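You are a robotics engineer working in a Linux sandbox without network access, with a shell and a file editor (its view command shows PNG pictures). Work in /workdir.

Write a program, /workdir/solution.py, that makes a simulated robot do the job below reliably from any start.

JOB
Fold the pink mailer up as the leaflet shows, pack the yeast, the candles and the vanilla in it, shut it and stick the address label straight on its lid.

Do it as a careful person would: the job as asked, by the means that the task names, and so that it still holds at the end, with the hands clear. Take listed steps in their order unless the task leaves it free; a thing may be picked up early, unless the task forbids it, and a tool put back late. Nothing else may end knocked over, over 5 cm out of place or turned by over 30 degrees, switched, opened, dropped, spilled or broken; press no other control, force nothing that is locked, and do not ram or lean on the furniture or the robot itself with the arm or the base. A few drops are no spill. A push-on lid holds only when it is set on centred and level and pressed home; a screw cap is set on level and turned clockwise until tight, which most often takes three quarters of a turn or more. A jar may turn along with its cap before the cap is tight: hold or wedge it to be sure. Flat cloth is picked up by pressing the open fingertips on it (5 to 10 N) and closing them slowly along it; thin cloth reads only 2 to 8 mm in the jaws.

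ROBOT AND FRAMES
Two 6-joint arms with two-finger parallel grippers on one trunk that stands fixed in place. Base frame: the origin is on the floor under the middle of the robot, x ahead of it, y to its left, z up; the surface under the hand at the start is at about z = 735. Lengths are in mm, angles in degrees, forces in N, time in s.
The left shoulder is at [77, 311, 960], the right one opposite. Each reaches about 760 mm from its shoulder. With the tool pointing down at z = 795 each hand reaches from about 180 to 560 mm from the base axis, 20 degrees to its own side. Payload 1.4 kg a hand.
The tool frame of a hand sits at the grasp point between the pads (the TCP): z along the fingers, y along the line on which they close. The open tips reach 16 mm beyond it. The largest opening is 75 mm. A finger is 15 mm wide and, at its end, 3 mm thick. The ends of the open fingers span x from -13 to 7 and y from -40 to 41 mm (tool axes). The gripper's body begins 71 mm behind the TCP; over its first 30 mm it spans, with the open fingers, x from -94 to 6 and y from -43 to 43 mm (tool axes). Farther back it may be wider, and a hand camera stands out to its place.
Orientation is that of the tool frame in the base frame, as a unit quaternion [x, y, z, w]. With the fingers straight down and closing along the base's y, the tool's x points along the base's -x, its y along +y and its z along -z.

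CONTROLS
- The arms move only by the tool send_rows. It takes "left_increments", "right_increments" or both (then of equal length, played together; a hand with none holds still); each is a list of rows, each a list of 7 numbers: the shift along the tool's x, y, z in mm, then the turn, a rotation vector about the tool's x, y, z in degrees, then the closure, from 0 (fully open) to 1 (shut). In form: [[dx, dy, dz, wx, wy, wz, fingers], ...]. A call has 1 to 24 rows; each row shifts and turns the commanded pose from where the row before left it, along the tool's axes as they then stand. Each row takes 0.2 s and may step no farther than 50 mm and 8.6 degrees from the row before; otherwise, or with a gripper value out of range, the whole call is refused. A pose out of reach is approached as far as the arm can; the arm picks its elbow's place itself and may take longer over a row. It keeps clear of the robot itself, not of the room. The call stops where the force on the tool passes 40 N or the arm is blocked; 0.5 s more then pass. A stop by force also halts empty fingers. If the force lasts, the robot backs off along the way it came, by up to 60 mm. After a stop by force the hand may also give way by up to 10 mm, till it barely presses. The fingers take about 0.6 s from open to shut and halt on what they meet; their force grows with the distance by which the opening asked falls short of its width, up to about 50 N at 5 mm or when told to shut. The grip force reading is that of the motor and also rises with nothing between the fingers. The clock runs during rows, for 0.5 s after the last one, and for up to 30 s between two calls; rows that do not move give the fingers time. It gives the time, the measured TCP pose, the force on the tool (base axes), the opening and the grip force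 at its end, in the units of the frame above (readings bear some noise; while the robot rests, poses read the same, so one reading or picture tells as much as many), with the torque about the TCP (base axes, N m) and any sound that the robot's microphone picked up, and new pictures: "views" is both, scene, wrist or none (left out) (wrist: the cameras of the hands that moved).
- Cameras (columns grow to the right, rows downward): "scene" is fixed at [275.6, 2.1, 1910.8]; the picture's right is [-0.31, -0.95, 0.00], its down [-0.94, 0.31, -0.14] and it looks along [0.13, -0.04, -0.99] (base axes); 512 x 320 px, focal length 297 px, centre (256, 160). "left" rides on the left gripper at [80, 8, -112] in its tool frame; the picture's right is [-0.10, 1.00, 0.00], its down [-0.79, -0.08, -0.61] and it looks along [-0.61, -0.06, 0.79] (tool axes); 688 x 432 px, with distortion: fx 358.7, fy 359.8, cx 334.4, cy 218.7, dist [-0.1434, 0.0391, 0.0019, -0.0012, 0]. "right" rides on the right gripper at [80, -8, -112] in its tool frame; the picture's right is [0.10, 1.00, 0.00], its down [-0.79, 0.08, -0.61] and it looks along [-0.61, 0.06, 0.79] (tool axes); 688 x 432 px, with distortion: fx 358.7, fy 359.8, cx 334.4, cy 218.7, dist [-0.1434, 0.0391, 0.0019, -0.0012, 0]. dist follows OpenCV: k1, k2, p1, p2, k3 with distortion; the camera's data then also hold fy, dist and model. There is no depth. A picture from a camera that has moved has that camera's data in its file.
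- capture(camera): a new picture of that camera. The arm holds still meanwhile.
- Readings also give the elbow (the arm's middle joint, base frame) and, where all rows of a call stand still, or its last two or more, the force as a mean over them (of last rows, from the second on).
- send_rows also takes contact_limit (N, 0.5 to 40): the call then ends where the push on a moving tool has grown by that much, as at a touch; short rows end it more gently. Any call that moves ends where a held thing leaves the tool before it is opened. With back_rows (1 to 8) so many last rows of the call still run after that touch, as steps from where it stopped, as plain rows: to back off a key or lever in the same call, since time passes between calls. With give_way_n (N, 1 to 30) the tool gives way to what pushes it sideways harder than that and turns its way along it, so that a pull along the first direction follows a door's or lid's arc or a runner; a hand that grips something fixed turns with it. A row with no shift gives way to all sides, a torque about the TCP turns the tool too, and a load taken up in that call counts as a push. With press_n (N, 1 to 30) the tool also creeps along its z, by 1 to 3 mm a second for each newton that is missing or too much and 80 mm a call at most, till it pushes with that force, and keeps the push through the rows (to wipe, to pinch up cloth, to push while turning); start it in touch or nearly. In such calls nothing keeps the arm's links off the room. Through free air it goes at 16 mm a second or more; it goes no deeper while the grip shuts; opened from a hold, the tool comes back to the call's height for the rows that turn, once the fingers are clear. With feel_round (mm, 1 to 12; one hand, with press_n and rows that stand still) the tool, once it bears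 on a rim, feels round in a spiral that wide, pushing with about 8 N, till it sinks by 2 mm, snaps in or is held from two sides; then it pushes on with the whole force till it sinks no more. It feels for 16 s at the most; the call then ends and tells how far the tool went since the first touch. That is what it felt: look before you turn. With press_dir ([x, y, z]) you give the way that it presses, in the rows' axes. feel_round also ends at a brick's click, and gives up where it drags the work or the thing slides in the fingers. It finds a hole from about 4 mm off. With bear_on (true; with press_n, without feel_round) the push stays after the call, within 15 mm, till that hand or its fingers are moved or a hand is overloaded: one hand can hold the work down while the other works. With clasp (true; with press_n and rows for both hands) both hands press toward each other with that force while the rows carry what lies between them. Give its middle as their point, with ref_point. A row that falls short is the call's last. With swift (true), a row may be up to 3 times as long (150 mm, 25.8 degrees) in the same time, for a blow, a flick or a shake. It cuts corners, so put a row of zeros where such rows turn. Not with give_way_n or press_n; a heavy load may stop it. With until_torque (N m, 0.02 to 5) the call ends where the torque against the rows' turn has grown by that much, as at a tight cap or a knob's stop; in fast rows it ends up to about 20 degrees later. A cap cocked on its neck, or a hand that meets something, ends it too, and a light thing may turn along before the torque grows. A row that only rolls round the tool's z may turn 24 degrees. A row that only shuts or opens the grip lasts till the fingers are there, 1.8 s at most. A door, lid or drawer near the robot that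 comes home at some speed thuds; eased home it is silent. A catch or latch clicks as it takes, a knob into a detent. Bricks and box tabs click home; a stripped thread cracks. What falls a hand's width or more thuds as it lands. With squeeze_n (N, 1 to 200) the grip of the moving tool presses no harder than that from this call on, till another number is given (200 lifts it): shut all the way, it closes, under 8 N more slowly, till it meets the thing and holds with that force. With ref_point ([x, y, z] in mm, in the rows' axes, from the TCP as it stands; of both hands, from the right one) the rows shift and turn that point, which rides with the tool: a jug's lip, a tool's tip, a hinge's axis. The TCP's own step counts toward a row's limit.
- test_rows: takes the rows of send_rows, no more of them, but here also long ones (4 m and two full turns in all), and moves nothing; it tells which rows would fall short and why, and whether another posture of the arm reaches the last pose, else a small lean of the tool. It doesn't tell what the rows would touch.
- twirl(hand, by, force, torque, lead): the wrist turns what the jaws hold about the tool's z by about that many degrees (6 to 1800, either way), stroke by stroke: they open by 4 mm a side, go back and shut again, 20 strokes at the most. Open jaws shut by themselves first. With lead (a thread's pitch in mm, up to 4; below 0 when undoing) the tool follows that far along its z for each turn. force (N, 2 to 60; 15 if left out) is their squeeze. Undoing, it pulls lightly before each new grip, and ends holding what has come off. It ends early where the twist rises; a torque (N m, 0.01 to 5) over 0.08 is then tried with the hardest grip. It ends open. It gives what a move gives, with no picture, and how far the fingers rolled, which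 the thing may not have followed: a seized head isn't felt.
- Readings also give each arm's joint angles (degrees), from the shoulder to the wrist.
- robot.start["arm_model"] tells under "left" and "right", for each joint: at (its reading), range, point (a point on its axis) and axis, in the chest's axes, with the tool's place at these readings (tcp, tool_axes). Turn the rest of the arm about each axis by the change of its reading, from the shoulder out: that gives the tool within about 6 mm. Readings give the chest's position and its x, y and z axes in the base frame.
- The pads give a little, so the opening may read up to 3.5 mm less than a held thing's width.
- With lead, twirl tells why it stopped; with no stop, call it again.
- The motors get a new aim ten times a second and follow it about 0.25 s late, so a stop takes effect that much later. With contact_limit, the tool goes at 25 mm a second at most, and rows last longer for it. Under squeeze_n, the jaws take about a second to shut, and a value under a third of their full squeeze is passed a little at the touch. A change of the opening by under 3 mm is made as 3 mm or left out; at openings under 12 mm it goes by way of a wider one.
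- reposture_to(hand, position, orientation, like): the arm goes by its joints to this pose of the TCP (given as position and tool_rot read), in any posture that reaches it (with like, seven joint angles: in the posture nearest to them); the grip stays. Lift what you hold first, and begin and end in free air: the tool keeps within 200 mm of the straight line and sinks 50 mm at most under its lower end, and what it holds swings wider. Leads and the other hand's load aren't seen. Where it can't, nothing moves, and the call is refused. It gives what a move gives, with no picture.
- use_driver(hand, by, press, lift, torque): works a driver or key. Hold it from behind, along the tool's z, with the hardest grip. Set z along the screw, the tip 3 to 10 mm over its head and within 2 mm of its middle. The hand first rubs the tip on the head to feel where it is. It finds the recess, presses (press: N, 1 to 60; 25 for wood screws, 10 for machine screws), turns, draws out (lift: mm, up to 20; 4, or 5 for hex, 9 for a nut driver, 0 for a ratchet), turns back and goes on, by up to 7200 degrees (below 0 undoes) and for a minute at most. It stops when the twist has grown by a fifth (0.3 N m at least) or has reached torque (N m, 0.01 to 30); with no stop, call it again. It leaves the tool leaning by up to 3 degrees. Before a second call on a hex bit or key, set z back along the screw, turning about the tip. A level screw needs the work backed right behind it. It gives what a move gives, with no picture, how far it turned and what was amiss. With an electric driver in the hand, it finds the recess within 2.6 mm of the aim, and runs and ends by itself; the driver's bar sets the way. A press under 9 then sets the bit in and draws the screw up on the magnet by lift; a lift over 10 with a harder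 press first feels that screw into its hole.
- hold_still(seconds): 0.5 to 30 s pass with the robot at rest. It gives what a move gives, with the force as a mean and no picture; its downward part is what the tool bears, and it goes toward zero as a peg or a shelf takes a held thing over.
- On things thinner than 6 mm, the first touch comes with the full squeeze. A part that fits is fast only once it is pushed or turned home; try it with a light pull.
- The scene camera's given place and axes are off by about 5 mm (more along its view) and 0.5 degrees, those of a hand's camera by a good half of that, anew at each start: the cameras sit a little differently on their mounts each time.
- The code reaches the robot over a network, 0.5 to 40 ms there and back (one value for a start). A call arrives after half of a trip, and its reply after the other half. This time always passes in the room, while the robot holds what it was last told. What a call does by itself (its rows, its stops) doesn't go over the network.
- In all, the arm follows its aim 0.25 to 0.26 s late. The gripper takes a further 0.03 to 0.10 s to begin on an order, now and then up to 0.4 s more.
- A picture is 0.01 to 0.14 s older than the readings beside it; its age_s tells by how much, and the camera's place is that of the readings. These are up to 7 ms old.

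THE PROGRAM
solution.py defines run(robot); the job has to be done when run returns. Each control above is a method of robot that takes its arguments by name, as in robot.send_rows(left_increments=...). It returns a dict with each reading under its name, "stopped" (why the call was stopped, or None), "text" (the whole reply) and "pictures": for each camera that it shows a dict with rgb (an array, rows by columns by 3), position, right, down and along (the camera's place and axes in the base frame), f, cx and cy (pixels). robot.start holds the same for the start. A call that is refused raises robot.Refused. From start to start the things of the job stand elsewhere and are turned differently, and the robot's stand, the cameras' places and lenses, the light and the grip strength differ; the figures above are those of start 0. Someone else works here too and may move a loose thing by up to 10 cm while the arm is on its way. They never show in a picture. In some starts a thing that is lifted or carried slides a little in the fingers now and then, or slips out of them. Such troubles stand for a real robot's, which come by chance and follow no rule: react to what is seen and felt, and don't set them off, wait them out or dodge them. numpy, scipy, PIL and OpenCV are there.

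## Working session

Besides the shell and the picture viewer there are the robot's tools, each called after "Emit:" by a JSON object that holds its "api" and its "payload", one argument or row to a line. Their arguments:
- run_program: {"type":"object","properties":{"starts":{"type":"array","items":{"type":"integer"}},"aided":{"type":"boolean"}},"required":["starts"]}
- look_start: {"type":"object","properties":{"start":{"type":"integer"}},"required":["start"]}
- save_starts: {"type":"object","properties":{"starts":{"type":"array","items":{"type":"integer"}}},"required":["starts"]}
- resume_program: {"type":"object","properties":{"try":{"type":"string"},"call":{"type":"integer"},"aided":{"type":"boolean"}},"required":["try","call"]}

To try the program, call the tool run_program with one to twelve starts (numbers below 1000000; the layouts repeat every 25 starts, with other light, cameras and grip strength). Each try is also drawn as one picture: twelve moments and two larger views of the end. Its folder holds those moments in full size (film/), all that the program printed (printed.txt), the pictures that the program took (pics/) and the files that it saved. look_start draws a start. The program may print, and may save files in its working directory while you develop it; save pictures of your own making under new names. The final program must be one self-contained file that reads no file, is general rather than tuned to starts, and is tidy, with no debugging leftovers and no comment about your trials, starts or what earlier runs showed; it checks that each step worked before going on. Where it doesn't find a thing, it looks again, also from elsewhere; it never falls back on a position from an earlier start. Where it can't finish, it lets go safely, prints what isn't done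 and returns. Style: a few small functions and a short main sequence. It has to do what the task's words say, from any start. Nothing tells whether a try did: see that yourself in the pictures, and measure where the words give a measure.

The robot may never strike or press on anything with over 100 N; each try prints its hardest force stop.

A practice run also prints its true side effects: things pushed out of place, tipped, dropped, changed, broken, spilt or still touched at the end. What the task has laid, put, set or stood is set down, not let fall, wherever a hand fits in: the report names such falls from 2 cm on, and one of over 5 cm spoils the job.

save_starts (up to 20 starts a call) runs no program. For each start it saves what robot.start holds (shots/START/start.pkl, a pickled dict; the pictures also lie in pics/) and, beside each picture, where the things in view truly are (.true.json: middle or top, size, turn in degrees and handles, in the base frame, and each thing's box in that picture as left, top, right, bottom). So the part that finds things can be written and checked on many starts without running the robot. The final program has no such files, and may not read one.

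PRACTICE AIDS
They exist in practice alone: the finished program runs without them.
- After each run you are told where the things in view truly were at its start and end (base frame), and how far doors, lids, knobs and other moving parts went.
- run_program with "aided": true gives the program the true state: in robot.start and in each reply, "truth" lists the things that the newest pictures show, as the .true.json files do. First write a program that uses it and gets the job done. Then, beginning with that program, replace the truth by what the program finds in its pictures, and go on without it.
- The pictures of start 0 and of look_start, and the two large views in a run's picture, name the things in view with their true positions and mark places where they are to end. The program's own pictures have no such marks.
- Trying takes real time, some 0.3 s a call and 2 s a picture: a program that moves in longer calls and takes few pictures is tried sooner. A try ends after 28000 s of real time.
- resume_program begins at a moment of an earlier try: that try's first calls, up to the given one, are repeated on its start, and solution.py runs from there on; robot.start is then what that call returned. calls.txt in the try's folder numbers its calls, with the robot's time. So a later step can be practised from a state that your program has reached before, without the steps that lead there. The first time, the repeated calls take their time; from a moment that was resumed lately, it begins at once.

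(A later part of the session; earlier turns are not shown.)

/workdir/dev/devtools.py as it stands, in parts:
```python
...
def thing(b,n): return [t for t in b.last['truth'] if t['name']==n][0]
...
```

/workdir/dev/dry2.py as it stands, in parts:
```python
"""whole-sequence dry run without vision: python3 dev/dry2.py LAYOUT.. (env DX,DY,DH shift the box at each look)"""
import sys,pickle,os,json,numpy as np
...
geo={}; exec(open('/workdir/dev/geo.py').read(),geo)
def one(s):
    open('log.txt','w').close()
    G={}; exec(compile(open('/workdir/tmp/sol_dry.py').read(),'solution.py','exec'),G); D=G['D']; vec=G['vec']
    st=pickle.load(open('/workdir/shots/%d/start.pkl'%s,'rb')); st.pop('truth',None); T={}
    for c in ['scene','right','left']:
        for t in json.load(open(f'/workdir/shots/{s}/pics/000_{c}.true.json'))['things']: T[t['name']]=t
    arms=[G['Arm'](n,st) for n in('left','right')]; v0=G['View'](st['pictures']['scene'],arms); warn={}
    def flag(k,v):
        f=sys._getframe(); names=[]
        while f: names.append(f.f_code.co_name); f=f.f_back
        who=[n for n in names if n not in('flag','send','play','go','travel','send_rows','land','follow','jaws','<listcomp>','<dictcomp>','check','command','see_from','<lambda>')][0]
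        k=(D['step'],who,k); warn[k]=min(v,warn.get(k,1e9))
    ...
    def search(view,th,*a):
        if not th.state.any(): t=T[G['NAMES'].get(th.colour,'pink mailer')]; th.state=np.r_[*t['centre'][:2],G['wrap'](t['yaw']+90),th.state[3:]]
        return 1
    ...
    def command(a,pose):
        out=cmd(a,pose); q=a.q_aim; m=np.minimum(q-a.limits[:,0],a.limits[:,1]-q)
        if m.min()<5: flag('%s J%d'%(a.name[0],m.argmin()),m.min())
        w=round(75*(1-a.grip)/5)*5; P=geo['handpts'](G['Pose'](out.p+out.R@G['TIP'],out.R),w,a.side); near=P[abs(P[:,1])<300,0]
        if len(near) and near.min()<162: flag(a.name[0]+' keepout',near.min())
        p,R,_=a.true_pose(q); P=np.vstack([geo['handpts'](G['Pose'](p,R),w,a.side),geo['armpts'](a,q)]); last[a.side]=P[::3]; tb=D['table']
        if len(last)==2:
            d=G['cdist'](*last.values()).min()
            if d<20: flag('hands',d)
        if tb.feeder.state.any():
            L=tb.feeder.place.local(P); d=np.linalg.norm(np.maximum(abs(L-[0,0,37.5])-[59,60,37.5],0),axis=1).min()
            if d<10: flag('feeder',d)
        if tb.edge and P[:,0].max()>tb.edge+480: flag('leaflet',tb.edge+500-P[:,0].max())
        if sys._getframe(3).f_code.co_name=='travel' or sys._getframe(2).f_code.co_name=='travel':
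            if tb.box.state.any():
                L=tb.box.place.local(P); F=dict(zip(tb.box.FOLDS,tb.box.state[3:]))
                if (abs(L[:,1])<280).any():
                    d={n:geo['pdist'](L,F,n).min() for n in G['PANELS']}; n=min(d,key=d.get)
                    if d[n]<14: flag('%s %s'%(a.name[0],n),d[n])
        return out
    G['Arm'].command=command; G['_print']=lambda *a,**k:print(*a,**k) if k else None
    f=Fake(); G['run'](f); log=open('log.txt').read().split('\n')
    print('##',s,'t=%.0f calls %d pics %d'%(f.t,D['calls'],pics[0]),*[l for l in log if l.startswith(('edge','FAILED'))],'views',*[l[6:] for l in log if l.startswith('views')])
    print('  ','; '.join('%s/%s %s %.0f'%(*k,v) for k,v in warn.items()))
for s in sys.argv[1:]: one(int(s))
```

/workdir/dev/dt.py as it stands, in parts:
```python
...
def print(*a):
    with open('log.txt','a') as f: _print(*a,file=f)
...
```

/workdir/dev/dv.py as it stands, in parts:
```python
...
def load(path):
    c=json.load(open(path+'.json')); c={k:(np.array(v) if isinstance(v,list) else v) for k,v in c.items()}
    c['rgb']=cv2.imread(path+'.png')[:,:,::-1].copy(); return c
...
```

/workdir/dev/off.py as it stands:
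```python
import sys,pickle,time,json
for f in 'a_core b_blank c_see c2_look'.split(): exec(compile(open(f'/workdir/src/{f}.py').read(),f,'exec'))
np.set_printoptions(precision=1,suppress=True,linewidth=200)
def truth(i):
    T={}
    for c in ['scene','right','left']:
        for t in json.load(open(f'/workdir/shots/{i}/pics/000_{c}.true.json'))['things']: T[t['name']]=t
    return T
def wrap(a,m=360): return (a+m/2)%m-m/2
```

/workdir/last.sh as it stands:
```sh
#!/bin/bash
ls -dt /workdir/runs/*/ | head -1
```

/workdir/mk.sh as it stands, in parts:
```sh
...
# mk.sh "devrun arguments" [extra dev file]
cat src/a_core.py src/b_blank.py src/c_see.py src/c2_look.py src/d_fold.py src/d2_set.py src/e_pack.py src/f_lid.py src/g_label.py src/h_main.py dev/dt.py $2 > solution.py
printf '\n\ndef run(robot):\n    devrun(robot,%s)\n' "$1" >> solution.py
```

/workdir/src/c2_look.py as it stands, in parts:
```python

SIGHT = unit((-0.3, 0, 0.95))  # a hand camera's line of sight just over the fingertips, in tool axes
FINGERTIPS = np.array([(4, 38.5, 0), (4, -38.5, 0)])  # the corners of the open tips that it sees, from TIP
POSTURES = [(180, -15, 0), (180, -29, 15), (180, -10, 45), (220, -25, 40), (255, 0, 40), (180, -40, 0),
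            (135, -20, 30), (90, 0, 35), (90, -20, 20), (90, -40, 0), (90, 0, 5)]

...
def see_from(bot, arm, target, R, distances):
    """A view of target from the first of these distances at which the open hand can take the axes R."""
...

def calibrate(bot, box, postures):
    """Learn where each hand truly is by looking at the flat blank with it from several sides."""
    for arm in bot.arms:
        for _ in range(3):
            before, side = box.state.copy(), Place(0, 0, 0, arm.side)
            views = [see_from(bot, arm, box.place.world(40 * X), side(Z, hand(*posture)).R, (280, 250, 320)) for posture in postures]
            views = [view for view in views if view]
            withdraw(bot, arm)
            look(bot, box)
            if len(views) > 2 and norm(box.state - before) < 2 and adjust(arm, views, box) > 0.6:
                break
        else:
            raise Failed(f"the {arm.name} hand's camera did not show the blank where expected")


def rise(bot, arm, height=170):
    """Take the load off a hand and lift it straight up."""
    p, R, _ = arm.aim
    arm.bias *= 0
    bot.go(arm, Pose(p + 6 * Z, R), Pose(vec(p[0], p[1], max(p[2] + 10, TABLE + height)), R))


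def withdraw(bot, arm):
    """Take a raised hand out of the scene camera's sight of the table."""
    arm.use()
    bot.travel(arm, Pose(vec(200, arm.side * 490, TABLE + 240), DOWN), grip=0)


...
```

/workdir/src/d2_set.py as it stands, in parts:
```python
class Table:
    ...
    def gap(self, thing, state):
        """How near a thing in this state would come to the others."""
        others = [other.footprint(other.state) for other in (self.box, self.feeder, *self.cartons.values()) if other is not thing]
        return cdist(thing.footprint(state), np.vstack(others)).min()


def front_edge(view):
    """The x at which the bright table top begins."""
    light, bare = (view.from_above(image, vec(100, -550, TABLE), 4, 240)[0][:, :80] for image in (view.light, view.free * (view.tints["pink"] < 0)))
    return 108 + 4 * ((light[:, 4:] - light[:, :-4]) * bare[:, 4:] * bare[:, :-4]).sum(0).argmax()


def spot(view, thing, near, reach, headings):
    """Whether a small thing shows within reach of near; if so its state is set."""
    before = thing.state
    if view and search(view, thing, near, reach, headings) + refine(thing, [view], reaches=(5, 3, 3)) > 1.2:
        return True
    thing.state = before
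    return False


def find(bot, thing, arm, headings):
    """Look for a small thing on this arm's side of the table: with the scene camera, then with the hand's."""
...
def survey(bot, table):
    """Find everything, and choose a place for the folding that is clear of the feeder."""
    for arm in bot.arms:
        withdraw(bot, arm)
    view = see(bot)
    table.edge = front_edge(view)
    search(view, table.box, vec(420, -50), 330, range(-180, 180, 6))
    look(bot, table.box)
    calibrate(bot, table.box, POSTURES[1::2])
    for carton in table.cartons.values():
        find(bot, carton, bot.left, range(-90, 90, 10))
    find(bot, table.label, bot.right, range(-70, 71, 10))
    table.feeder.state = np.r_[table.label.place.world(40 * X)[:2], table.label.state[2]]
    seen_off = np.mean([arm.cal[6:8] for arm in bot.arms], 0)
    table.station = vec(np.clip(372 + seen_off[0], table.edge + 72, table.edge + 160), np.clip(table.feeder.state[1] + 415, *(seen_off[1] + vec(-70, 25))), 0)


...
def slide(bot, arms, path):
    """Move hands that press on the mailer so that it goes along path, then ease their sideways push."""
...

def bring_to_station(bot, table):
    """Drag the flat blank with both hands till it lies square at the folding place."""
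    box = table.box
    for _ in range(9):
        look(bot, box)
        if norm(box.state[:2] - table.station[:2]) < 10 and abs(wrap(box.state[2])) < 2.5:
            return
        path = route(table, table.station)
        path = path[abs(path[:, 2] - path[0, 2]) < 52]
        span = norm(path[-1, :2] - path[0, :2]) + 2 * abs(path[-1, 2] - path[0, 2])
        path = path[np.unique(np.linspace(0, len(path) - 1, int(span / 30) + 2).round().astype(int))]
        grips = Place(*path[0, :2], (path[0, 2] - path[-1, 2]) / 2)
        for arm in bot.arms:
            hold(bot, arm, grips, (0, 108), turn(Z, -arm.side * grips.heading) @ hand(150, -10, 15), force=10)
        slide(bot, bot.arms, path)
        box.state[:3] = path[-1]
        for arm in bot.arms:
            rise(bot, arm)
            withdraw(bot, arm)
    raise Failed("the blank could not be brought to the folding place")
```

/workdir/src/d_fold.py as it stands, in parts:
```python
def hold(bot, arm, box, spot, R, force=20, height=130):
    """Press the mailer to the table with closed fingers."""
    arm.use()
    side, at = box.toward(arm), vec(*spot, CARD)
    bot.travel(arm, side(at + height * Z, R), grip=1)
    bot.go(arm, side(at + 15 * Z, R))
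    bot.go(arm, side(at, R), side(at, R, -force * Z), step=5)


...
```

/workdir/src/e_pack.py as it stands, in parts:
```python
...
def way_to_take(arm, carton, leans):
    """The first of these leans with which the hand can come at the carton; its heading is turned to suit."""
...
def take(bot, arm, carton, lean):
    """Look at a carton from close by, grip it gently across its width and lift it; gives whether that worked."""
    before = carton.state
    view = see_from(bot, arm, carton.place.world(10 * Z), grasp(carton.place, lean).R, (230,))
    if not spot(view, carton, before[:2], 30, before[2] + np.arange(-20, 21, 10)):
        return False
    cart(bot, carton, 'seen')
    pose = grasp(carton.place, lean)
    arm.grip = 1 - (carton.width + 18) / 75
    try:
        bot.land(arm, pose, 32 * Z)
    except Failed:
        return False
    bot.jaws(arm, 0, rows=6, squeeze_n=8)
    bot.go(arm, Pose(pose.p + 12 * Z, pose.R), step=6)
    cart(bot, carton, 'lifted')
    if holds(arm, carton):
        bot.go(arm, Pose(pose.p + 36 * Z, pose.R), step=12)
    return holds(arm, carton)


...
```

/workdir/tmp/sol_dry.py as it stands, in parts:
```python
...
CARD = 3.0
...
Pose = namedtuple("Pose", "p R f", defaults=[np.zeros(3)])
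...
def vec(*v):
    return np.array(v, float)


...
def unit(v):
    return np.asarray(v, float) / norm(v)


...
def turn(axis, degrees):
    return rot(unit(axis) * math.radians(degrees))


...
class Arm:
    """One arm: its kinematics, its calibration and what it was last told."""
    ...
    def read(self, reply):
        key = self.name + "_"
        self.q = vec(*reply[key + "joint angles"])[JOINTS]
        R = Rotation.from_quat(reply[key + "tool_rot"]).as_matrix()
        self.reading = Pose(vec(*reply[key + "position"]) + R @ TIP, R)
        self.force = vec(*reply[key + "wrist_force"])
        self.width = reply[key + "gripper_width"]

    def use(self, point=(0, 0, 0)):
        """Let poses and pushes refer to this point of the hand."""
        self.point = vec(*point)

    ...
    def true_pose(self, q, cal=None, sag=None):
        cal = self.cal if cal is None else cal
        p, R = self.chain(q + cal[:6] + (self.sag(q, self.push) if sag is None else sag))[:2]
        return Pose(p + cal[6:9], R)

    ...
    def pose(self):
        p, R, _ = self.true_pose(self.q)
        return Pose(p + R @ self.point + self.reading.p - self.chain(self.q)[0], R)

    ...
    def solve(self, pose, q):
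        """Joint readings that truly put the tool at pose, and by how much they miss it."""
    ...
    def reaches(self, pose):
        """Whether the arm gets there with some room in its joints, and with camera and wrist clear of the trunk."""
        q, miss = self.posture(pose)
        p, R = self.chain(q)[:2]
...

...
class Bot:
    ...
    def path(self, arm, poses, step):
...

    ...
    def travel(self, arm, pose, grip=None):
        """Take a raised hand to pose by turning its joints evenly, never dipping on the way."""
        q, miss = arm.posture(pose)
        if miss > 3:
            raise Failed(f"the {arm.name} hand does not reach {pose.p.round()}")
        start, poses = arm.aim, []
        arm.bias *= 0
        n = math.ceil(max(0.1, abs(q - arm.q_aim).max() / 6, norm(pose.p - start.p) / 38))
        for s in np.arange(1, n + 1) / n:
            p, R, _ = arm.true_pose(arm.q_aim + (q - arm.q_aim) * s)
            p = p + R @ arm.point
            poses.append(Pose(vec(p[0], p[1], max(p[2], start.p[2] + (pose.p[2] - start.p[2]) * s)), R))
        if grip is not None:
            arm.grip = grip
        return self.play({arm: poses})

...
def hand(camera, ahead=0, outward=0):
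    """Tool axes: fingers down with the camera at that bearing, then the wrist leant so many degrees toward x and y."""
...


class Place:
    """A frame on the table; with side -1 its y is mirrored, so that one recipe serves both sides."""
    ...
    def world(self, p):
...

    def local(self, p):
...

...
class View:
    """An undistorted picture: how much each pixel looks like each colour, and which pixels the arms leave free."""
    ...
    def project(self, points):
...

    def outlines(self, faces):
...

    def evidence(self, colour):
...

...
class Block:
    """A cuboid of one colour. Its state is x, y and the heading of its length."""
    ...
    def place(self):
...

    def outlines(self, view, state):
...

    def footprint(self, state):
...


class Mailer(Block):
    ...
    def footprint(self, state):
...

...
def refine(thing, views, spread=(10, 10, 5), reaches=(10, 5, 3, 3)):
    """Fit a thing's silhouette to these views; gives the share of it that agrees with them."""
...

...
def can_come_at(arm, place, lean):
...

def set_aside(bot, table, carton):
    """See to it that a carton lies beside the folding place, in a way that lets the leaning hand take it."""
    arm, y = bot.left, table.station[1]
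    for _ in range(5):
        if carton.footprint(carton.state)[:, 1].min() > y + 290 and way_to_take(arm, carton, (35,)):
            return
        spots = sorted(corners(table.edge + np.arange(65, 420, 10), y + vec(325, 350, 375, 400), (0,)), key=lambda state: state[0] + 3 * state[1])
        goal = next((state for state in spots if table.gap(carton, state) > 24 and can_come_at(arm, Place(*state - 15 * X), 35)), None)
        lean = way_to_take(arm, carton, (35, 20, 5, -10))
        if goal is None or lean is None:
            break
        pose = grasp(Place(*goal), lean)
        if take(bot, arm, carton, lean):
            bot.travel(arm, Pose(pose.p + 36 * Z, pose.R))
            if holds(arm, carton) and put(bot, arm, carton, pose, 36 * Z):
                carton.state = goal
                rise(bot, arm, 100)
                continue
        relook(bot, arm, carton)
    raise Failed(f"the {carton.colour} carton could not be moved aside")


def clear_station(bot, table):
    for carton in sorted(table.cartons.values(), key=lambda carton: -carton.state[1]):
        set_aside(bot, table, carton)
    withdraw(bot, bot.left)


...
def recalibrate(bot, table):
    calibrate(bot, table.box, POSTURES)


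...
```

Emit:
{"api": "run_program", "payload": {
  "starts": [1],
  "aided": true
}}

```text
start 1: the program ran to its end; ended at 112 s after 75 calls; force stops 0; side effects: none; picture: runs/076_start1/film.png
truly, at the start (base frame, mm): pink mailer middle [391.0, -69.0, 736.0], turned -83.0 degrees; yeast middle [578.0, 170.0, 745.0], turned 99.0 degrees; pink mailer inside top [395.0, -68.0, 738.0], turned -83.0 degrees; candles middle [449.0, 262.0, 744.0], turned 11.0 degrees; vanilla middle [396.0, 413.0, 744.0], turned -90.0 degrees; address label middle [490.0, -453.0, 810.0], turned -80.0 degrees; pink mailer left inner wall middle [367.0, 138.0, 736.0], turned to 0.0 degrees (shut 90.0, open 0.0); pink mailer left wall top middle [372.0, 101.0, 736.0], turned to 0.0 degrees (shut 90.0, open 0.0); pink mailer left front ear middle [283.0, 42.0, 736.0], turned to -0.0 degrees (shut 90.0, open 0.0); pink mailer left outer wall middle [376.0, 63.0, 736.0], turned to 0.0 degrees (shut 90.0, open 0.0); pink mailer left back ear middle [471.0, 64.0, 736.0], turned to 0.0 degrees (shut 90.0, open 0.0); pink mailer right inner wall middle [415.0, -276.0, 736.0], turned to 0.0 degrees (shut 90.0, open 0.0); label feeder middle [530.0, -446.0, 772.0], turned -80.0 degrees; pink mailer front wall middle [296.0, -80.0, 736.0], turned to 0.0 degrees (shut 90.0, open 0.0); pink mailer right front ear middle [311.0, -202.0, 736.0], turned to -0.0 degrees (shut 90.0, open 0.0); pink mailer right wall top middle [411.0, -239.0, 736.0], turned to 0.0 degrees (shut 90.0, open 0.0)
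truly, at the end (base frame, mm): pink mailer middle [391.0, -69.0, 736.0], turned -83.0 degrees; yeast middle [578.0, 170.0, 745.0], turned 99.0 degrees; pink mailer inside top [395.0, -68.0, 738.0], turned -83.0 degrees; candles middle [449.0, 262.0, 744.0], turned 11.0 degrees; vanilla middle [396.0, 413.0, 744.0], turned -90.0 degrees; address label middle [490.0, -453.0, 810.0], turned -80.0 degrees; pink mailer right inner wall middle [415.0, -276.0, 736.0], turned to 0.0 degrees (shut 90.0, open 0.0); pink mailer right front ear middle [311.0, -202.0, 736.0], turned to -0.0 degrees (shut 90.0, open 0.0); label feeder middle [530.0, -446.0, 772.0], turned -80.0 degrees; pink mailer right wall top middle [411.0, -239.0, 736.0], turned to 0.0 degrees (shut 90.0, open 0.0); pink mailer right outer wall middle [407.0, -201.0, 736.0], turned to 0.0 degrees (shut 90.0, open 0.0)
truly, parts that move: pink mailer left inner wall turns from 90 (shut) to 0 (open) degrees: 0 at the start, 0 to 0 on the way, 0 at the end; pink mailer left wall top turns from 90 (shut) to 0 (open) degrees: 0 at the start, 0 to 0 on the way, 0 at the end; pink mailer left front ear turns from 90 (shut) to 0 (open) degrees: -0 at the start, -0 to -0 on the way, -0 at the end; pink mailer left outer wall turns from 90 (shut) to 0 (open) degrees: 0 at the start, 0 to 0 on the way, 0 at the end; pink mailer left back ear turns from 90 (shut) to 0 (open) degrees: 0 at the start, 0 to 0 on the way, 0 at the end; pink mailer right inner wall turns from 90 (shut) to 0 (open) degrees: 0 at the start, 0 to 0 on the way, 0 at the end; pink mailer front wall turns from 90 (shut) to 0 (open) degrees: 0 at the start, 0 to 0 on the way, 0 at the end; pink mailer right front ear turns from 90 (shut) to 0 (open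) degrees: -0 at the start, -0 to -0 on the way, -0 at the end
FAILED clear_station the blue carton could not be moved aside
```

```bash
cd /workdir; cut -c1-220 $(./last.sh)/log.txt; cat tmp/dry.txt; ls $(./last.sh)/pics | tr '\n' ' '
```

```text
== survey  resume call 1  t=0
#4 look1 [394.4 -67.3   6.5] off [ 3.4  1.7 -0.5]  
#18 look2 [394.3 -67.4   6.5] off [ 3.3  1.6 -0.5]  
cal left 4 0.92 [-1.1 -0.  -0.3  2.  -2.9 -0.1  8.1  5.2  0.7 -1.  -0.1  2.7 -0.   0.1 -0. ]
#32 look3 [394.4 -67.3   6.5] off [ 0.  0. -0.]  
cal right 4 0.85 [-0.4 -0.4  0.5  2.8 -0.7  0.6 18.2  0.2  0.3 -7.2 -0.1  8.   0.  -0.   0. ]
edge 300 station [385.1 -27.4   0. ]
  #40 found yeast est [580.4 167.8   9.7] off [-3.2 -2.2] 1.3 z 745.0 tilt 0 w 75.0 inbox [214.7 214.4] 2
  #40 found candles est [452.5 259.3 -79.4] off [-2.9 -3.8] 0.1 z 744.0 tilt 0 w 75.0 inbox [ 97.9 321.5] -86
  #40 found vanilla est [398.8 409.6  -0.8] off [-5. -5.] -0.3 z 744.0 tilt 0 w 75.0 inbox [ 63.7 477.8] -7
  #40 found address label est [ 494.6 -448.6    9. ] off [4.7 3.6] -0.4 z 810.0 tilt 0 w 75.0 inbox [  51.5 -393.2] 3
== clear_station  resume call 41  t=53
FAILED clear_station #75 the blue carton could not be moved aside ['clear_station', 'set_aside'] M394,-67 y6 t0
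000_left.json 000_left.png 000_right.json 000_right.png 000_scene.json 000_scene.png 003_scene.json 003_scene.png 004_scene.json 004_scene.png 007_left.json 007_left.png 011_left.json 011_left.png 014_left.json 014_left.png 018_left.json 018_left.png 020_scene.json 020_scene.png 024_right.json 024_right.png 027_right.json 027_right.png 031_right.json 031_right.png 035_right.json 035_right.png 037_scene.json 037_scene.png 039_scene.json 039_scene.png 041_scene.json 041_scene.png 043_scene.json 043_scene.png 045_scene.json 045_scene.png 049_left.json 049_left.png 054_scene.json 054_scene.png 058_left.json 058_left.png 063_scene.json 063_scene.png 067_left.json 067_left.png 072_scene.json 072_scene.png 076_left.json 076_left.png 081_scene.json 081_scene.png 085_left.json 085_left.png 090_scene.json 090_scene.png 
```

```bash
cd /workdir; cat > pics.sh <<'E'
#!/bin/sh
# pics.sh NAME.. : pictures of the newest run (or RUN=dir) whose names start so -> tmp/a.png
python3 - "${RUN:-$(./last.sh)}" "$@" <<'P'
import glob,cv2,numpy as np,sys
f=[g for n in sys.argv[2:] for g in sorted(glob.glob(sys.argv[1]+'/pics/'+n+'*.png'))]; print([x.split('/')[-1] for x in f])
I=[cv2.resize(cv2.imread(x),(688,432)) for x in f]
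if len(I)%2: I.append(I[0]*0)
cv2.imwrite('tmp/a.png',np.vstack([np.hstack(I[i:i+2]) for i in range(0,len(I),2)]))
P
E
./pics.sh 039 049; ps aux | grep dry2 | head -2
```

```text
['039_scene.png', '049_left.png']
agent    10429  0.0  0.0   4320  2640 ?        S    13:55   0:00 grep dry2
```

View /workdir/tmp/a.png

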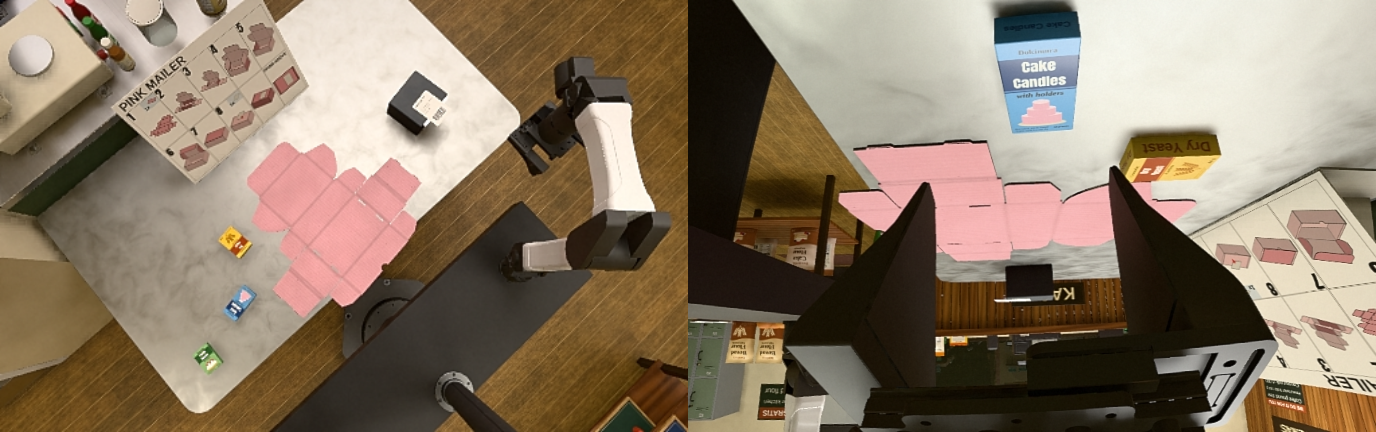

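```bash
cd /workdir; cat > tmp/t5.py <<'E'
exec(open('dev/off.py').read()); sys.path.insert(0,'dev'); from dv import load
c=load('runs/076_start1/pics/049_left'); v=View(c,[])
print(c['rgb'][[25,50,62,75,125,140],350])
B=Block('blue',85,42,0,18); B.state=vec(449,262,-79)
print(search(v,B,B.state[:2],60,range(-100,-58,10)),B.state,refine(B,[v],reaches=(5,3,3)),B.state)
im=cv2.cvtColor(np.uint8(127+127*v.evidence('blue')),cv2.COLOR_GRAY2BGR)
cv2.polylines(im,[np.int32(o) for o in B.outlines(v,B.state)],True,(0,0,255))
cv2.imwrite('tmp/a.png',cv2.resize(im[:200,200:560],None,fx=2,fy=2))
E
python3 tmp/t5.py
```

```text
[[ 24  52  65]
 [176 200 219]
 [161 169 176]
 [124 136 163]
 [211 217 216]
 [221 219 206]]
0.4916321039199829 [449. 265. -80.] 0.6035242290748899 [448.9 266.3 -81.4]
```

View /workdir/tmp/a.png

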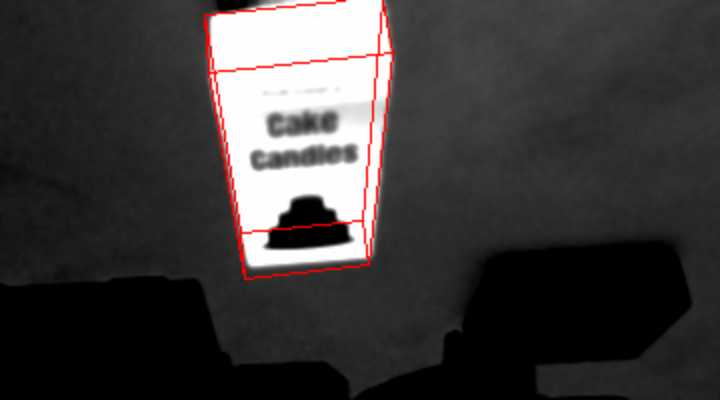

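```bash
cd /workdir; sed -i 's/SIGHT = unit((-0.3, 0, 0.95))/SIGHT = unit((-0.37, 0, 0.93))/' src/c2_look.py; sed -i 's/reaches=(5, 3, 3)) > 1.2/reaches=(5, 3, 3)) > 1.05/' src/d2_set.py; sed -i 's/grasp(carton.place, lean).R, (230,))/grasp(carton.place, lean).R, (260, 235))/' src/e_pack.py; sleep 240; cat tmp/dry.txt
```

```text
## 0 t=1005 calls 624 pics 106 edge 284 station [372.  -53.9   0. ] views 5 5 10 10
   raise_front/stroke r keepout 152; raise_front/stroke hands 5; raise_front/relax hands 5; right_side/stroke feeder 3; label_box/take_label r J2 3; label_box/take_label feeder 8
## 1 t=964 calls 601 pics 104 edge 300 station [372.  -31.1   0. ] views 4 4 10 10
   raise_front/stroke r keepout 152; raise_front/stroke hands 5; raise_front/relax hands 5; label_box/take_label feeder 8
## 2 t=50 calls 17 pics 11 FAILED survey #17 the left hand's camera did not show the blank where expected ['survey', 'calibrate']  views
   
## 3 t=949 calls 586 pics 101 edge 196 station [356.   -0.7   0. ] views 4 4 9 9
   lift_back/stroke leaflet 19; raise_front/stroke r keepout 152; raise_front/stroke hands 5; raise_front/relax hands 5; raise_back/stroke leaflet -15; label_box/take_label feeder 8
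## 4 t=90 calls 57 pics 20 edge 288 station [372.  -20.3   0. ] FAILED clear_station #57 the blue carton could not be moved aside ['clear_station', 'set_aside']  views 5 5
   
## 5 t=967 calls 602 pics 104 edge 248 station [372.  -44.9   0. ] views 4 4 10 10
   raise_front/stroke r keepout 152; raise_front/stroke hands 5; raise_front/relax hands 5; label_box/take_label feeder 8
## 6 t=991 calls 619 pics 104 edge 244 station [372. -70.   0.] views 4 4 9 10
   raise_front/stroke r keepout 152; raise_front/stroke hands 5; raise_front/relax hands 5; label_box/take_label feeder 8
## 7 t=958 calls 593 pics 103 edge 288 station [372.  -65.8   0. ] views 5 5 9 10
   raise_front/stroke r keepout 152; raise_front/stroke hands 5; raise_front/relax hands 5; label_box/take_label feeder 8
## 8 t=100 calls 64 pics 21 edge 248 station [372.  -21.3   0. ] FAILED clear_station #64 the left hand does not reach [612. 304. 778.] ['clear_station', 'set_aside', 'travel']  views 5 5
   
## 9 t=974 calls 604 pics 103 edge 252 station [372. -70.   0.] views 4 4 9 10
   raise_front/stroke r keepout 152; raise_front/stroke hands 5; raise_front/relax hands 5; label_box/take_label feeder 8
## 10 t=110 calls 70 pics 21 edge 264 station [372. -70.   0.] FAILED bring_to_station #70 the left hand does not reach [ 412. -129.  868.] ['bring_to_station', 'hold', 'travel']  views 4 5
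   
## 11 t=969 calls 606 pics 104 edge 244 station [372.  25.   0.] views 4 4 10 10
   raise_front/stroke r keepout 152; raise_front/stroke hands 5; raise_front/relax hands 5; label_box/take_label feeder 8
## 12 t=1013 calls 616 pics 102 edge 192 station [352. -70.   0.] views 4 4 9 9
   lift_back/stroke leaflet 19; raise_front/stroke r keepout 152; raise_front/stroke hands 5; raise_front/relax hands 5; raise_back/stroke leaflet -19; label_box/take_label feeder 8
## 13 t=997 calls 619 pics 103 edge 200 station [360. -70.   0.] views 4 4 9 9
   lift_back/stroke leaflet 19; raise_front/stroke r keepout 152; raise_front/stroke hands 5; raise_front/relax hands 5; raise_back/stroke leaflet -11; label_box/take_label feeder 8
## 14 t=20 calls 9 pics 5 FAILED survey #9 the left hand does not reach [ 394. -159.  841.] ['survey', 'calibrate', 'see_from', 'travel', 'play', 'command', 'command']  views
   survey/withdraw r J3 3; survey/calibrate l J2 4
## 15 t=102 calls 68 pics 20 edge 304 station [376. -70.   0.] FAILED bring_to_station #68 the left hand does not reach [453. -85. 868.] ['bring_to_station', 'hold', 'travel']  views 3 5
   
## 16 t=979 calls 609 pics 106 edge 248 station [372.  -19.5   0. ] views 5 5 10 10
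   raise_front/stroke r keepout 152; raise_front/stroke hands 5; raise_front/relax hands 5; right_side/stroke feeder 8; label_box/take_label feeder 8
## 17 t=960 calls 600 pics 103 edge 244 station [372.    5.4   0. ] views 4 4 10 10
   raise_front/stroke r keepout 152; raise_front/stroke hands 5; raise_front/relax hands 5; label_box/take_label feeder 8
## 18 t=49 calls 17 pics 11 FAILED survey #17 the left hand's camera did not show the blank where expected ['survey', 'calibrate']  views
   
## 19 t=995 calls 620 pics 104 edge 288 station [372. -61.   0.] views 3 4 10 10
   raise_front/stroke r keepout 152; raise_front/stroke hands 5; raise_front/relax hands 5; label_box/take_label feeder 8
## 20 t=966 calls 599 pics 100 edge 200 station [360. -70.   0.] views 3 3 9 9
   lift_back/stroke leaflet 19; raise_front/stroke r keepout 152; raise_front/stroke hands 5; raise_front/relax hands 5; raise_back/stroke leaflet -11; label_box/take_label feeder 8
## 21 t=974 calls 605 pics 105 edge 308 station [380.   2.   0.] views 5 5 10 10
   raise_front/stroke r keepout 152; raise_front/stroke hands 5; raise_front/relax hands 5; right_side/stroke feeder 8; label_box/take_label feeder 8
## 22 t=51 calls 17 pics 11 FAILED survey #17 the left hand's camera did not show the blank where expected ['survey', 'calibrate']  views
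   
## 23 t=989 calls 620 pics 105 edge 248 station [372. -70.   0.] views 4 5 9 10
   raise_front/stroke r keepout 152; raise_front/stroke hands 5; raise_front/relax hands 5; label_box/take_label feeder 8
## 24 t=970 calls 599 pics 100 edge 252 station [372. -70.   0.] views 3 3 9 10
   raise_front/stroke r keepout 152; raise_front/stroke hands 5; raise_front/relax hands 5; label_box/take_label feeder 8
```

```bash
cd /workdir; cat > tmp/t6.py <<'E'
exec(open('dev/off.py').read())
# side-on check of the leaflet: project candidate leaning planes
ims=[]
for s in(12,3,13,20):
    st=pickle.load(open(f'shots/{s}/start.pkl','rb')); v=View(st['pictures']['scene'],[]); e=front_edge(v) if 0 else 0
    im=np.asarray(st['pictures']['scene']['rgb'])[...,::-1].copy(); im=cv2.resize(im,None,fx=1.35,fy=1.35)
    for x in(650,700,750):
        a,b=v.project(np.array([(x,-400,735),(x,400,735.)]))*1.35; cv2.line(im,tuple(np.int32(a)),tuple(np.int32(b)),(0,255,0),1)
    print(s,v.position); ims.append(im)
cv2.imwrite('tmp/a.png',np.vstack([np.hstack(ims[:2]),np.hstack(ims[2:])]))
E
python3 tmp/t6.py
```

```text
12 [ 102.2 -166.5 1841.5]
3 [ 116.  -205.3 1824. ]
13 [ 224.6  -44.8 1800.4]
20 [ 172.4   66.1 1880.3]
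```

View /workdir/tmp/a.png

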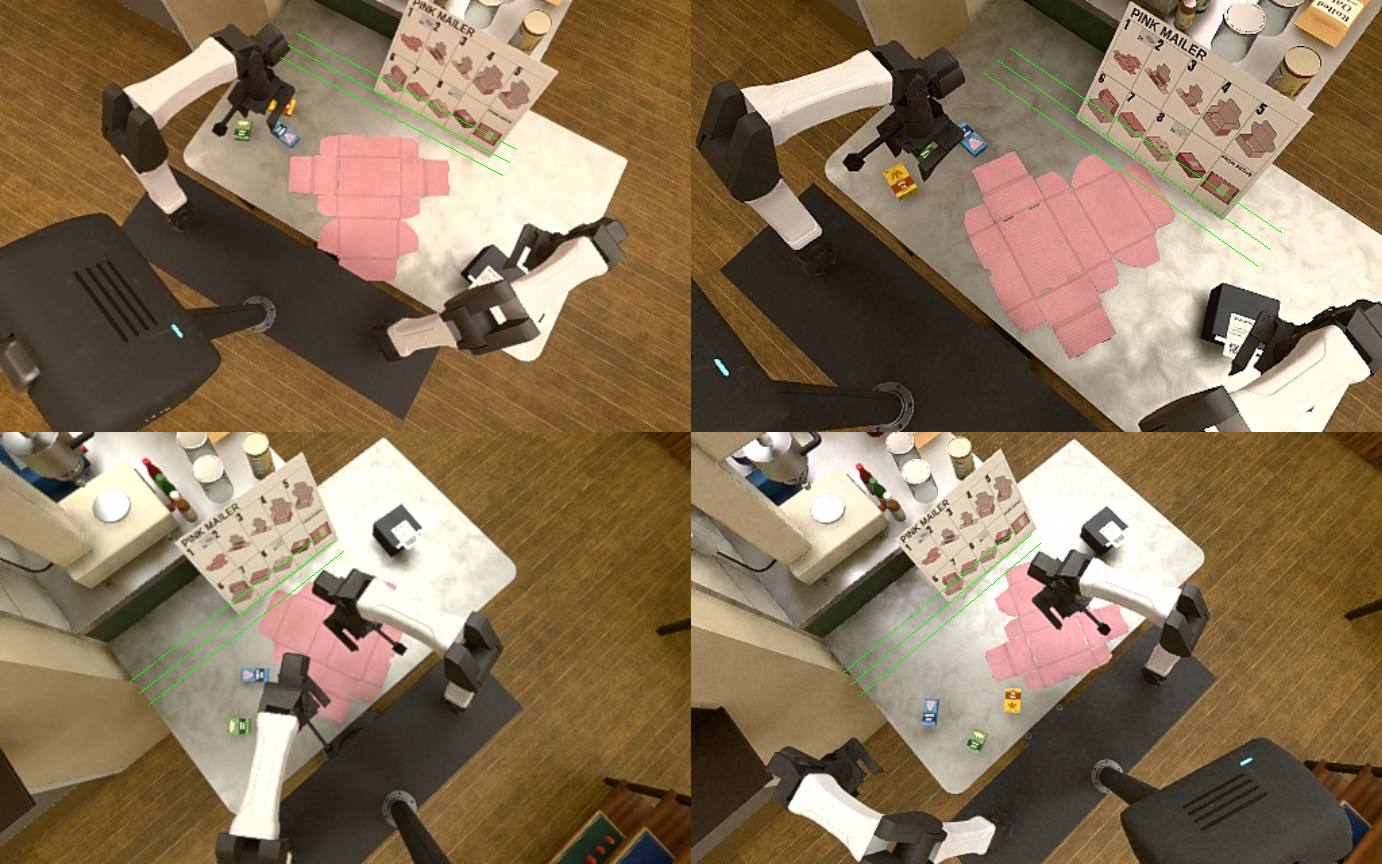

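```bash
cd /workdir; cat > tmp/t6.py <<'E'
exec(open('dev/off.py').read())
from scipy.optimize import least_squares
for s,C in((3,np.array([(1076,115),(1222,218),(1312,112),(1128,2)])-[691,0]),(13,np.array([(236,612),(341,538),(302,452),(174,541)])-[0,432]),(20,np.array([(943,603),(1038,531),(1000,449),(895,535)])-[691,432])):
    st=pickle.load(open(f'shots/{s}/start.pkl','rb')); v=View(st['pictures']['scene'],[])
    f=lambda p:(v.project(Place(*p[:3]).world([(0,p[3]/2,0),(0,-p[3]/2,0),(p[4],-p[3]/2,p[5]),(p[4],p[3]/2,p[5])]))*1.35-C).ravel()
    r=least_squares(f,[700,-100,0,450,50,300]); print(s,r.x,r.fun)
E
python3 tmp/t6.py
cat > tmp/t7.py <<'E'
exec(open('dev/off.py').read()); exec(open('src/e_pack.py').read())
for s in range(25):
    st=pickle.load(open(f'shots/{s}/start.pkl','rb')); a=Arm('left',st); T=truth(s); o=[]
    for n in('yeast','candles','vanilla'):
        t=T[n]; B=Block('',1,1,0,1); B.state=vec(*t['centre'][:2],t['yaw']+90); o.append(way_to_take(a,B,(35,20,5,-10)))
    B=[Block('',T[n]['size'][1],T[n]['size'][0],0,1).footprint(vec(*T[n]['centre'][:2],T[n]['yaw']+90)) for n in('yeast','candles','vanilla')]
    print(s,o,'%.0f'%min(cdist(B[i],B[i-1]).min() for i in range(3)),end=' | ')
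E
python3 tmp/t7.py
```

```text
3 [697.7 -66.3   0.  422.8 149.5 255.9] [-0.4  0.8  0.8 -0.5 -0.7  0.6  0.5 -0.9]
13 [ 704.9 -209.1   -2.   436.6  167.9  232.3] [ 0.6  0.9 -0.7 -0.9  0.5  0.8 -0.5 -0.7]
20 [ 705.3 -218.4   -0.5  419.8  153.3  245. ] [ 3.6 -0.3 -1.8 -1.5  2.1  2.1 -3.5 -0.6]
0 [35, 35, 35] 16 | 1 [35, 35, 35] 69 | 2 [20, 35, 35] 63 | 3 [35, 35, 35] 35 | 4 [35, None, 35] 30 | 5 [35, 35, 35] 54 | 6 [35, 35, 35] 51 | 7 [35, 35, 35] 55 | 8 [5, 35, 35] 23 | 9 [20, 35, 35] 100 | 10 [35, 35, 35] 36 | 11 [35, 35, 35] 96 | 12 [35, 35, 35] 29 | 13 [35, 35, 35] 50 | 14 [35, None, 20] 82 | 15 [35, 35, 35] 90 | 16 [35, 35, 35] 56 | 17 [35, 35, 35] 30 | 18 [35, 35, 20] 21 | 19 [35, 35, 35] 38 | 20 [20, 35, 35] 84 | 21 [20, 35, 35] 83 | 22 [35, None, 35] 39 | 23 [35, 35, 35] 67 | 24 [35, 35, 35] 35 | 
```

```bash
cd /workdir; python3 - <<'E'
import re
def sub(f,a,b):
    s=open(f).read(); assert a in s,(f,a); open(f,'w').write(s.replace(a,b))
sub('src/c2_look.py','''POSTURES = [(180, -15, 0), (180, -29, 15), (180, -10, 45), (220, -25, 40), (255, 0, 40), (180, -40, 0),
            (135, -20, 30), (90, 0, 35), (90, -20, 20), (90, -40, 0), (90, 0, 5)]''','''POSTURES = [(180, -15, 0), (180, -29, 15), (180, -10, 45), (220, -25, 40), (255, 0, 40), (135, -20, 30),
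            (90, 0, 35), (105, -10, 45), (90, -20, 20), (90, -40, 0), (90, 0, 5)]''')
sub('src/c2_look.py','''def calibrate(bot, box, postures):''','''def calibrate(bot, box):''')
sub('src/c2_look.py','''            views = [see_from(bot, arm, box.place.world(40 * X), side(Z, hand(*posture)).R, (280, 250, 320)) for posture in postures]
''','''            target = np.maximum(box.place.world(50 * X), (430, -np.inf, 0))
            views = [see_from(bot, arm, target, side(Z, hand(*posture)).R, (290, 260, 330)) for posture in POSTURES]
''')
sub('src/d2_set.py','calibrate(bot, table.box, POSTURES[1::2])','calibrate(bot, table.box)')
sub('src/h_main.py','calibrate(bot, table.box, POSTURES)','calibrate(bot, table.box)')
sub('src/a_core.py','''            p, R, _ = arm.true_pose(arm.q_aim + (q - arm.q_aim) * s)
            p = p + R @ arm.point
            poses.append(Pose(vec(p[0], p[1], max(p[2], start.p[2] + (pose.p[2] - start.p[2]) * s)), R))
''','''            joints = arm.q_aim + (q - arm.q_aim) * s
            p, R, _ = arm.true_pose(joints)
            p = p + R @ arm.point
            raised = Pose(vec(p[0], p[1], max(p[2], start.p[2] + (pose.p[2] - start.p[2]) * s)), R)
            poses.append(raised if arm.solve(raised, joints)[1] < 1 else Pose(p, R))
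''')
sub('src/d_fold.py','''    side, at = box.toward(arm), vec(*spot, CARD)
''','''    side, at = box.toward(arm), vec(*spot)
''')
sub('src/d_fold.py','"""Press the mailer to the table with closed fingers."""','"""Press something to the table with closed fingers."""')
s=open('src/h_main.py').read(); s=re.sub(r'(hold\(bot, \w+, box.place, \(-?\d+, \d+)\)',r'\1, CARD)',s); open('src/h_main.py','w').write(s)
sub('src/d2_set.py','''        grips = Place(*path[0, :2], (path[0, 2] - path[-1, 2]) / 2)
        for arm in bot.arms:
            hold(bot, arm, grips, (0, 108), turn(Z, -arm.side * grips.heading) @ hand(150, -10, 15), force=10)
        slide(bot, bot.arms, path)
        box.state[:3] = path[-1]
        for arm in bot.arms:
            rise(bot, arm)
            withdraw(bot, arm)
''','''        across = turn(Z, -(path[0, 2] + path[-1, 2]) / 2) @ Y * 108
        drag(bot, box, {arm: arm.side * across + CARD * Z for arm in bot.arms}, path, 10)
''')
sub('src/d2_set.py','''def bring_to_station(''','''def drag(bot, thing, spots, path, force):
    """Press on these spots of a thing, each with its own hand, and slide it along path."""
    for arm, spot in spots.items():
        arm.use()
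        side, ends = Place(0, 0, 0, arm.side), [Place(*state).world(spot + rise * Z) for state in path[[0, -1]] for rise in (0, 55)]
        postures = [hand(*posture) for posture in ((150, -10, 15), (120, 0, 15), (110, -10, 35), (150, -35, 25), (110, -30, 40))]
        R = max(postures, key=lambda R: sum(arm.reaches(Pose(p, side(Z, R).R)) for p in ends))
        hold(bot, arm, side, side.local(ends[0]), R, force, height=55)
    slide(bot, list(spots), path)
    thing.state[:3] = path[-1]
    for arm in spots:
        rise(bot, arm, 70)
        withdraw(bot, arm)


def bring_to_station(''')
sub('src/d2_set.py',"Place(*state).world(spot + rise * Z) for state in path[[0, -1]] for rise in (0, 55)]","Place(*state).world(spot + up * Z) for state in path[[0, -1]] for up in (0, 55)]")
sub('src/e_pack.py','''        goal = next((state for state in spots if table.gap(carton, state) > 24 and can_come_at(arm, Place(*state - 15 * X), 35)), None)
        lean = way_to_take(arm, carton, (35, 20, 5, -10))
        if goal is None or lean is None:
            break
''','''        lean = way_to_take(arm, carton, (35, 20, 5, -10))
        if lean is None:
            draw_nearer(bot, table, carton)
            continue
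        free = (state for state in spots if table.gap(carton, state) > 24)
        goal = next((state for state in free if can_come_at(arm, Place(*state - 15 * X), 35) and can_come_at(arm, Place(*state), lean)), None)
        if goal is None:
            break
''')
sub('src/e_pack.py','''def set_aside(''','''def draw_nearer(bot, table, carton):
    """Slide a carton that is too far off to be gripped toward the left hand's side, by a fingertip on its top."""
    toward = vec(*unit(vec(400, 280) - carton.state[:2]), 0)
    paths = [carton.state + np.outer((0, 25, 50, 75), turn(Z, off) @ toward) for off in (0, 25, -25, 50, -50)]
    path = max(paths, key=lambda path: min(20, *(table.gap(carton, state) for state in path[1:])))
    drag(bot, carton, {bot.left: carton.top * Z}, path, 5)
    find(bot, carton, bot.left, range(-90, 90, 10))


def set_aside(''')
sub('src/e_pack.py','''    for _ in range(5):
        if carton.footprint''','''    for _ in range(7):
        if carton.footprint''')
sub('src/e_pack.py','''key=lambda carton: -carton.state[1]):
        set_aside(bot, table, carton)
''','''key=lambda carton: -carton.state[1]):
        set_aside(bot, table, carton)
''')
sub('dev/dry2.py',"if tb.edge and P[:,0].max()>tb.edge+480: flag('leaflet',tb.edge+500-P[:,0].max())","d=(tb.edge+495+(P[:,2]-735)*.55-P[:,0]).min()\n        if tb.edge and d<20: flag('leaflet',d)")
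sub('dev/dry2.py',"print('  ','; '.join('%s/%s %s %.0f'%(*k,v) for k,v in warn.items()))","print('  ','; '.join('%s/%s %s %.0f'%(*k,v) for k,v in warn.items() if (k[0],k[2]) not in KNOWN),flush=True)")
sub('dev/dry2.py',"def one(s):","KNOWN=[('raise_front','hands'),('label_box','feeder'),('raise_front','r keepout')]*('ALL' not in os.environ)\ndef one(s):")
E
sh mk.sh "stop='break_creases'"; cp solution.py tmp/sol_dry.py; export OMP_NUM_THREADS=1;  python3 dev/dry2.py $(seq 0 24) 2>&1 | grep -v '^ *$' | cut -c1-330
```

```text
## 0 t=238 calls 151 pics 55 edge 284 station [372.  -53.9   0. ] views 9 11 10 10
## 1 t=209 calls 134 pics 55 edge 300 station [372.  -31.1   0. ] views 10 11 10 10
## 2 t=210 calls 141 pics 51 edge 192 station [352. -70.   0.] views 7 10 9 10
## 3 t=194 calls 120 pics 53 edge 196 station [356.   -0.7   0. ] views 10 10 10 10
## 4 t=262 calls 171 pics 57 edge 288 station [372.  -20.3   0. ] views 9 11 10 10
## 5 t=207 calls 132 pics 54 edge 248 station [372.  -44.9   0. ] views 10 10 10 10
## 6 t=102 calls 78 pics 33 edge 244 station [372. -70.   0.] FAILED clear_station #78 the yellow carton could not be moved aside ['clear_station', 'set_aside']  views 7 10
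## 7 t=190 calls 119 pics 52 edge 288 station [372.  -65.8   0. ] views 9 11 9 10
## 8 t=226 calls 150 pics 54 edge 248 station [372.  -21.3   0. ] views 8 11 10 10
## 9 t=199 calls 128 pics 50 edge 252 station [372. -70.   0.] views 7 10 9 10
## 10 t=276 calls 175 pics 53 edge 264 station [372. -70.   0.] views 7 10 9 10
## 11 t=92 calls 69 pics 35 edge 244 station [372.  25.   0.] FAILED clear_station #69 the yellow carton could not be moved aside ['clear_station', 'set_aside']  views 9 11
## 12 t=91 calls 67 pics 34 edge 192 station [352. -70.   0.] FAILED clear_station #67 the blue carton could not be moved aside ['clear_station', 'set_aside']  views 9 10
## 13 t=224 calls 144 pics 51 edge 200 station [360. -70.   0.] views 7 10 9 10
## 14 t=143 calls 104 pics 36 edge 236 station [372. -70.   0.] FAILED clear_station #104 the blue carton could not be moved aside ['clear_station', 'set_aside']  views 8 11
   survey/withdraw r J3 3
## 15 t=223 calls 148 pics 53 edge 304 station [376. -70.   0.] views 8 11 9 10
## 16 t=213 calls 137 pics 55 edge 248 station [372.  -19.5   0. ] views 10 11 10 10
## 17 t=206 calls 132 pics 54 edge 244 station [372.    5.4   0. ] views 10 10 10 10
## 18 t=209 calls 134 pics 54 edge 208 station [368.  25.   0.] views 10 10 10 10
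## 19 t=229 calls 149 pics 53 edge 288 station [372. -61.   0.] views 7 11 10 10
## 20 t=105 calls 78 pics 33 edge 200 station [360. -70.   0.] FAILED clear_station #78 the yellow carton could not be moved aside ['clear_station', 'set_aside']  views 7 10
## 21 t=210 calls 135 pics 55 edge 308 station [380.   2.   0.] views 10 11 10 10
## 22 t=235 calls 151 pics 52 edge 196 station [356. -70.   0.] views 7 10 9 10
## 23 t=220 calls 147 pics 53 edge 248 station [372. -70.   0.] views 8 11 9 10
## 24 t=199 calls 128 pics 50 edge 252 station [372. -70.   0.] views 7 10 9 10
```

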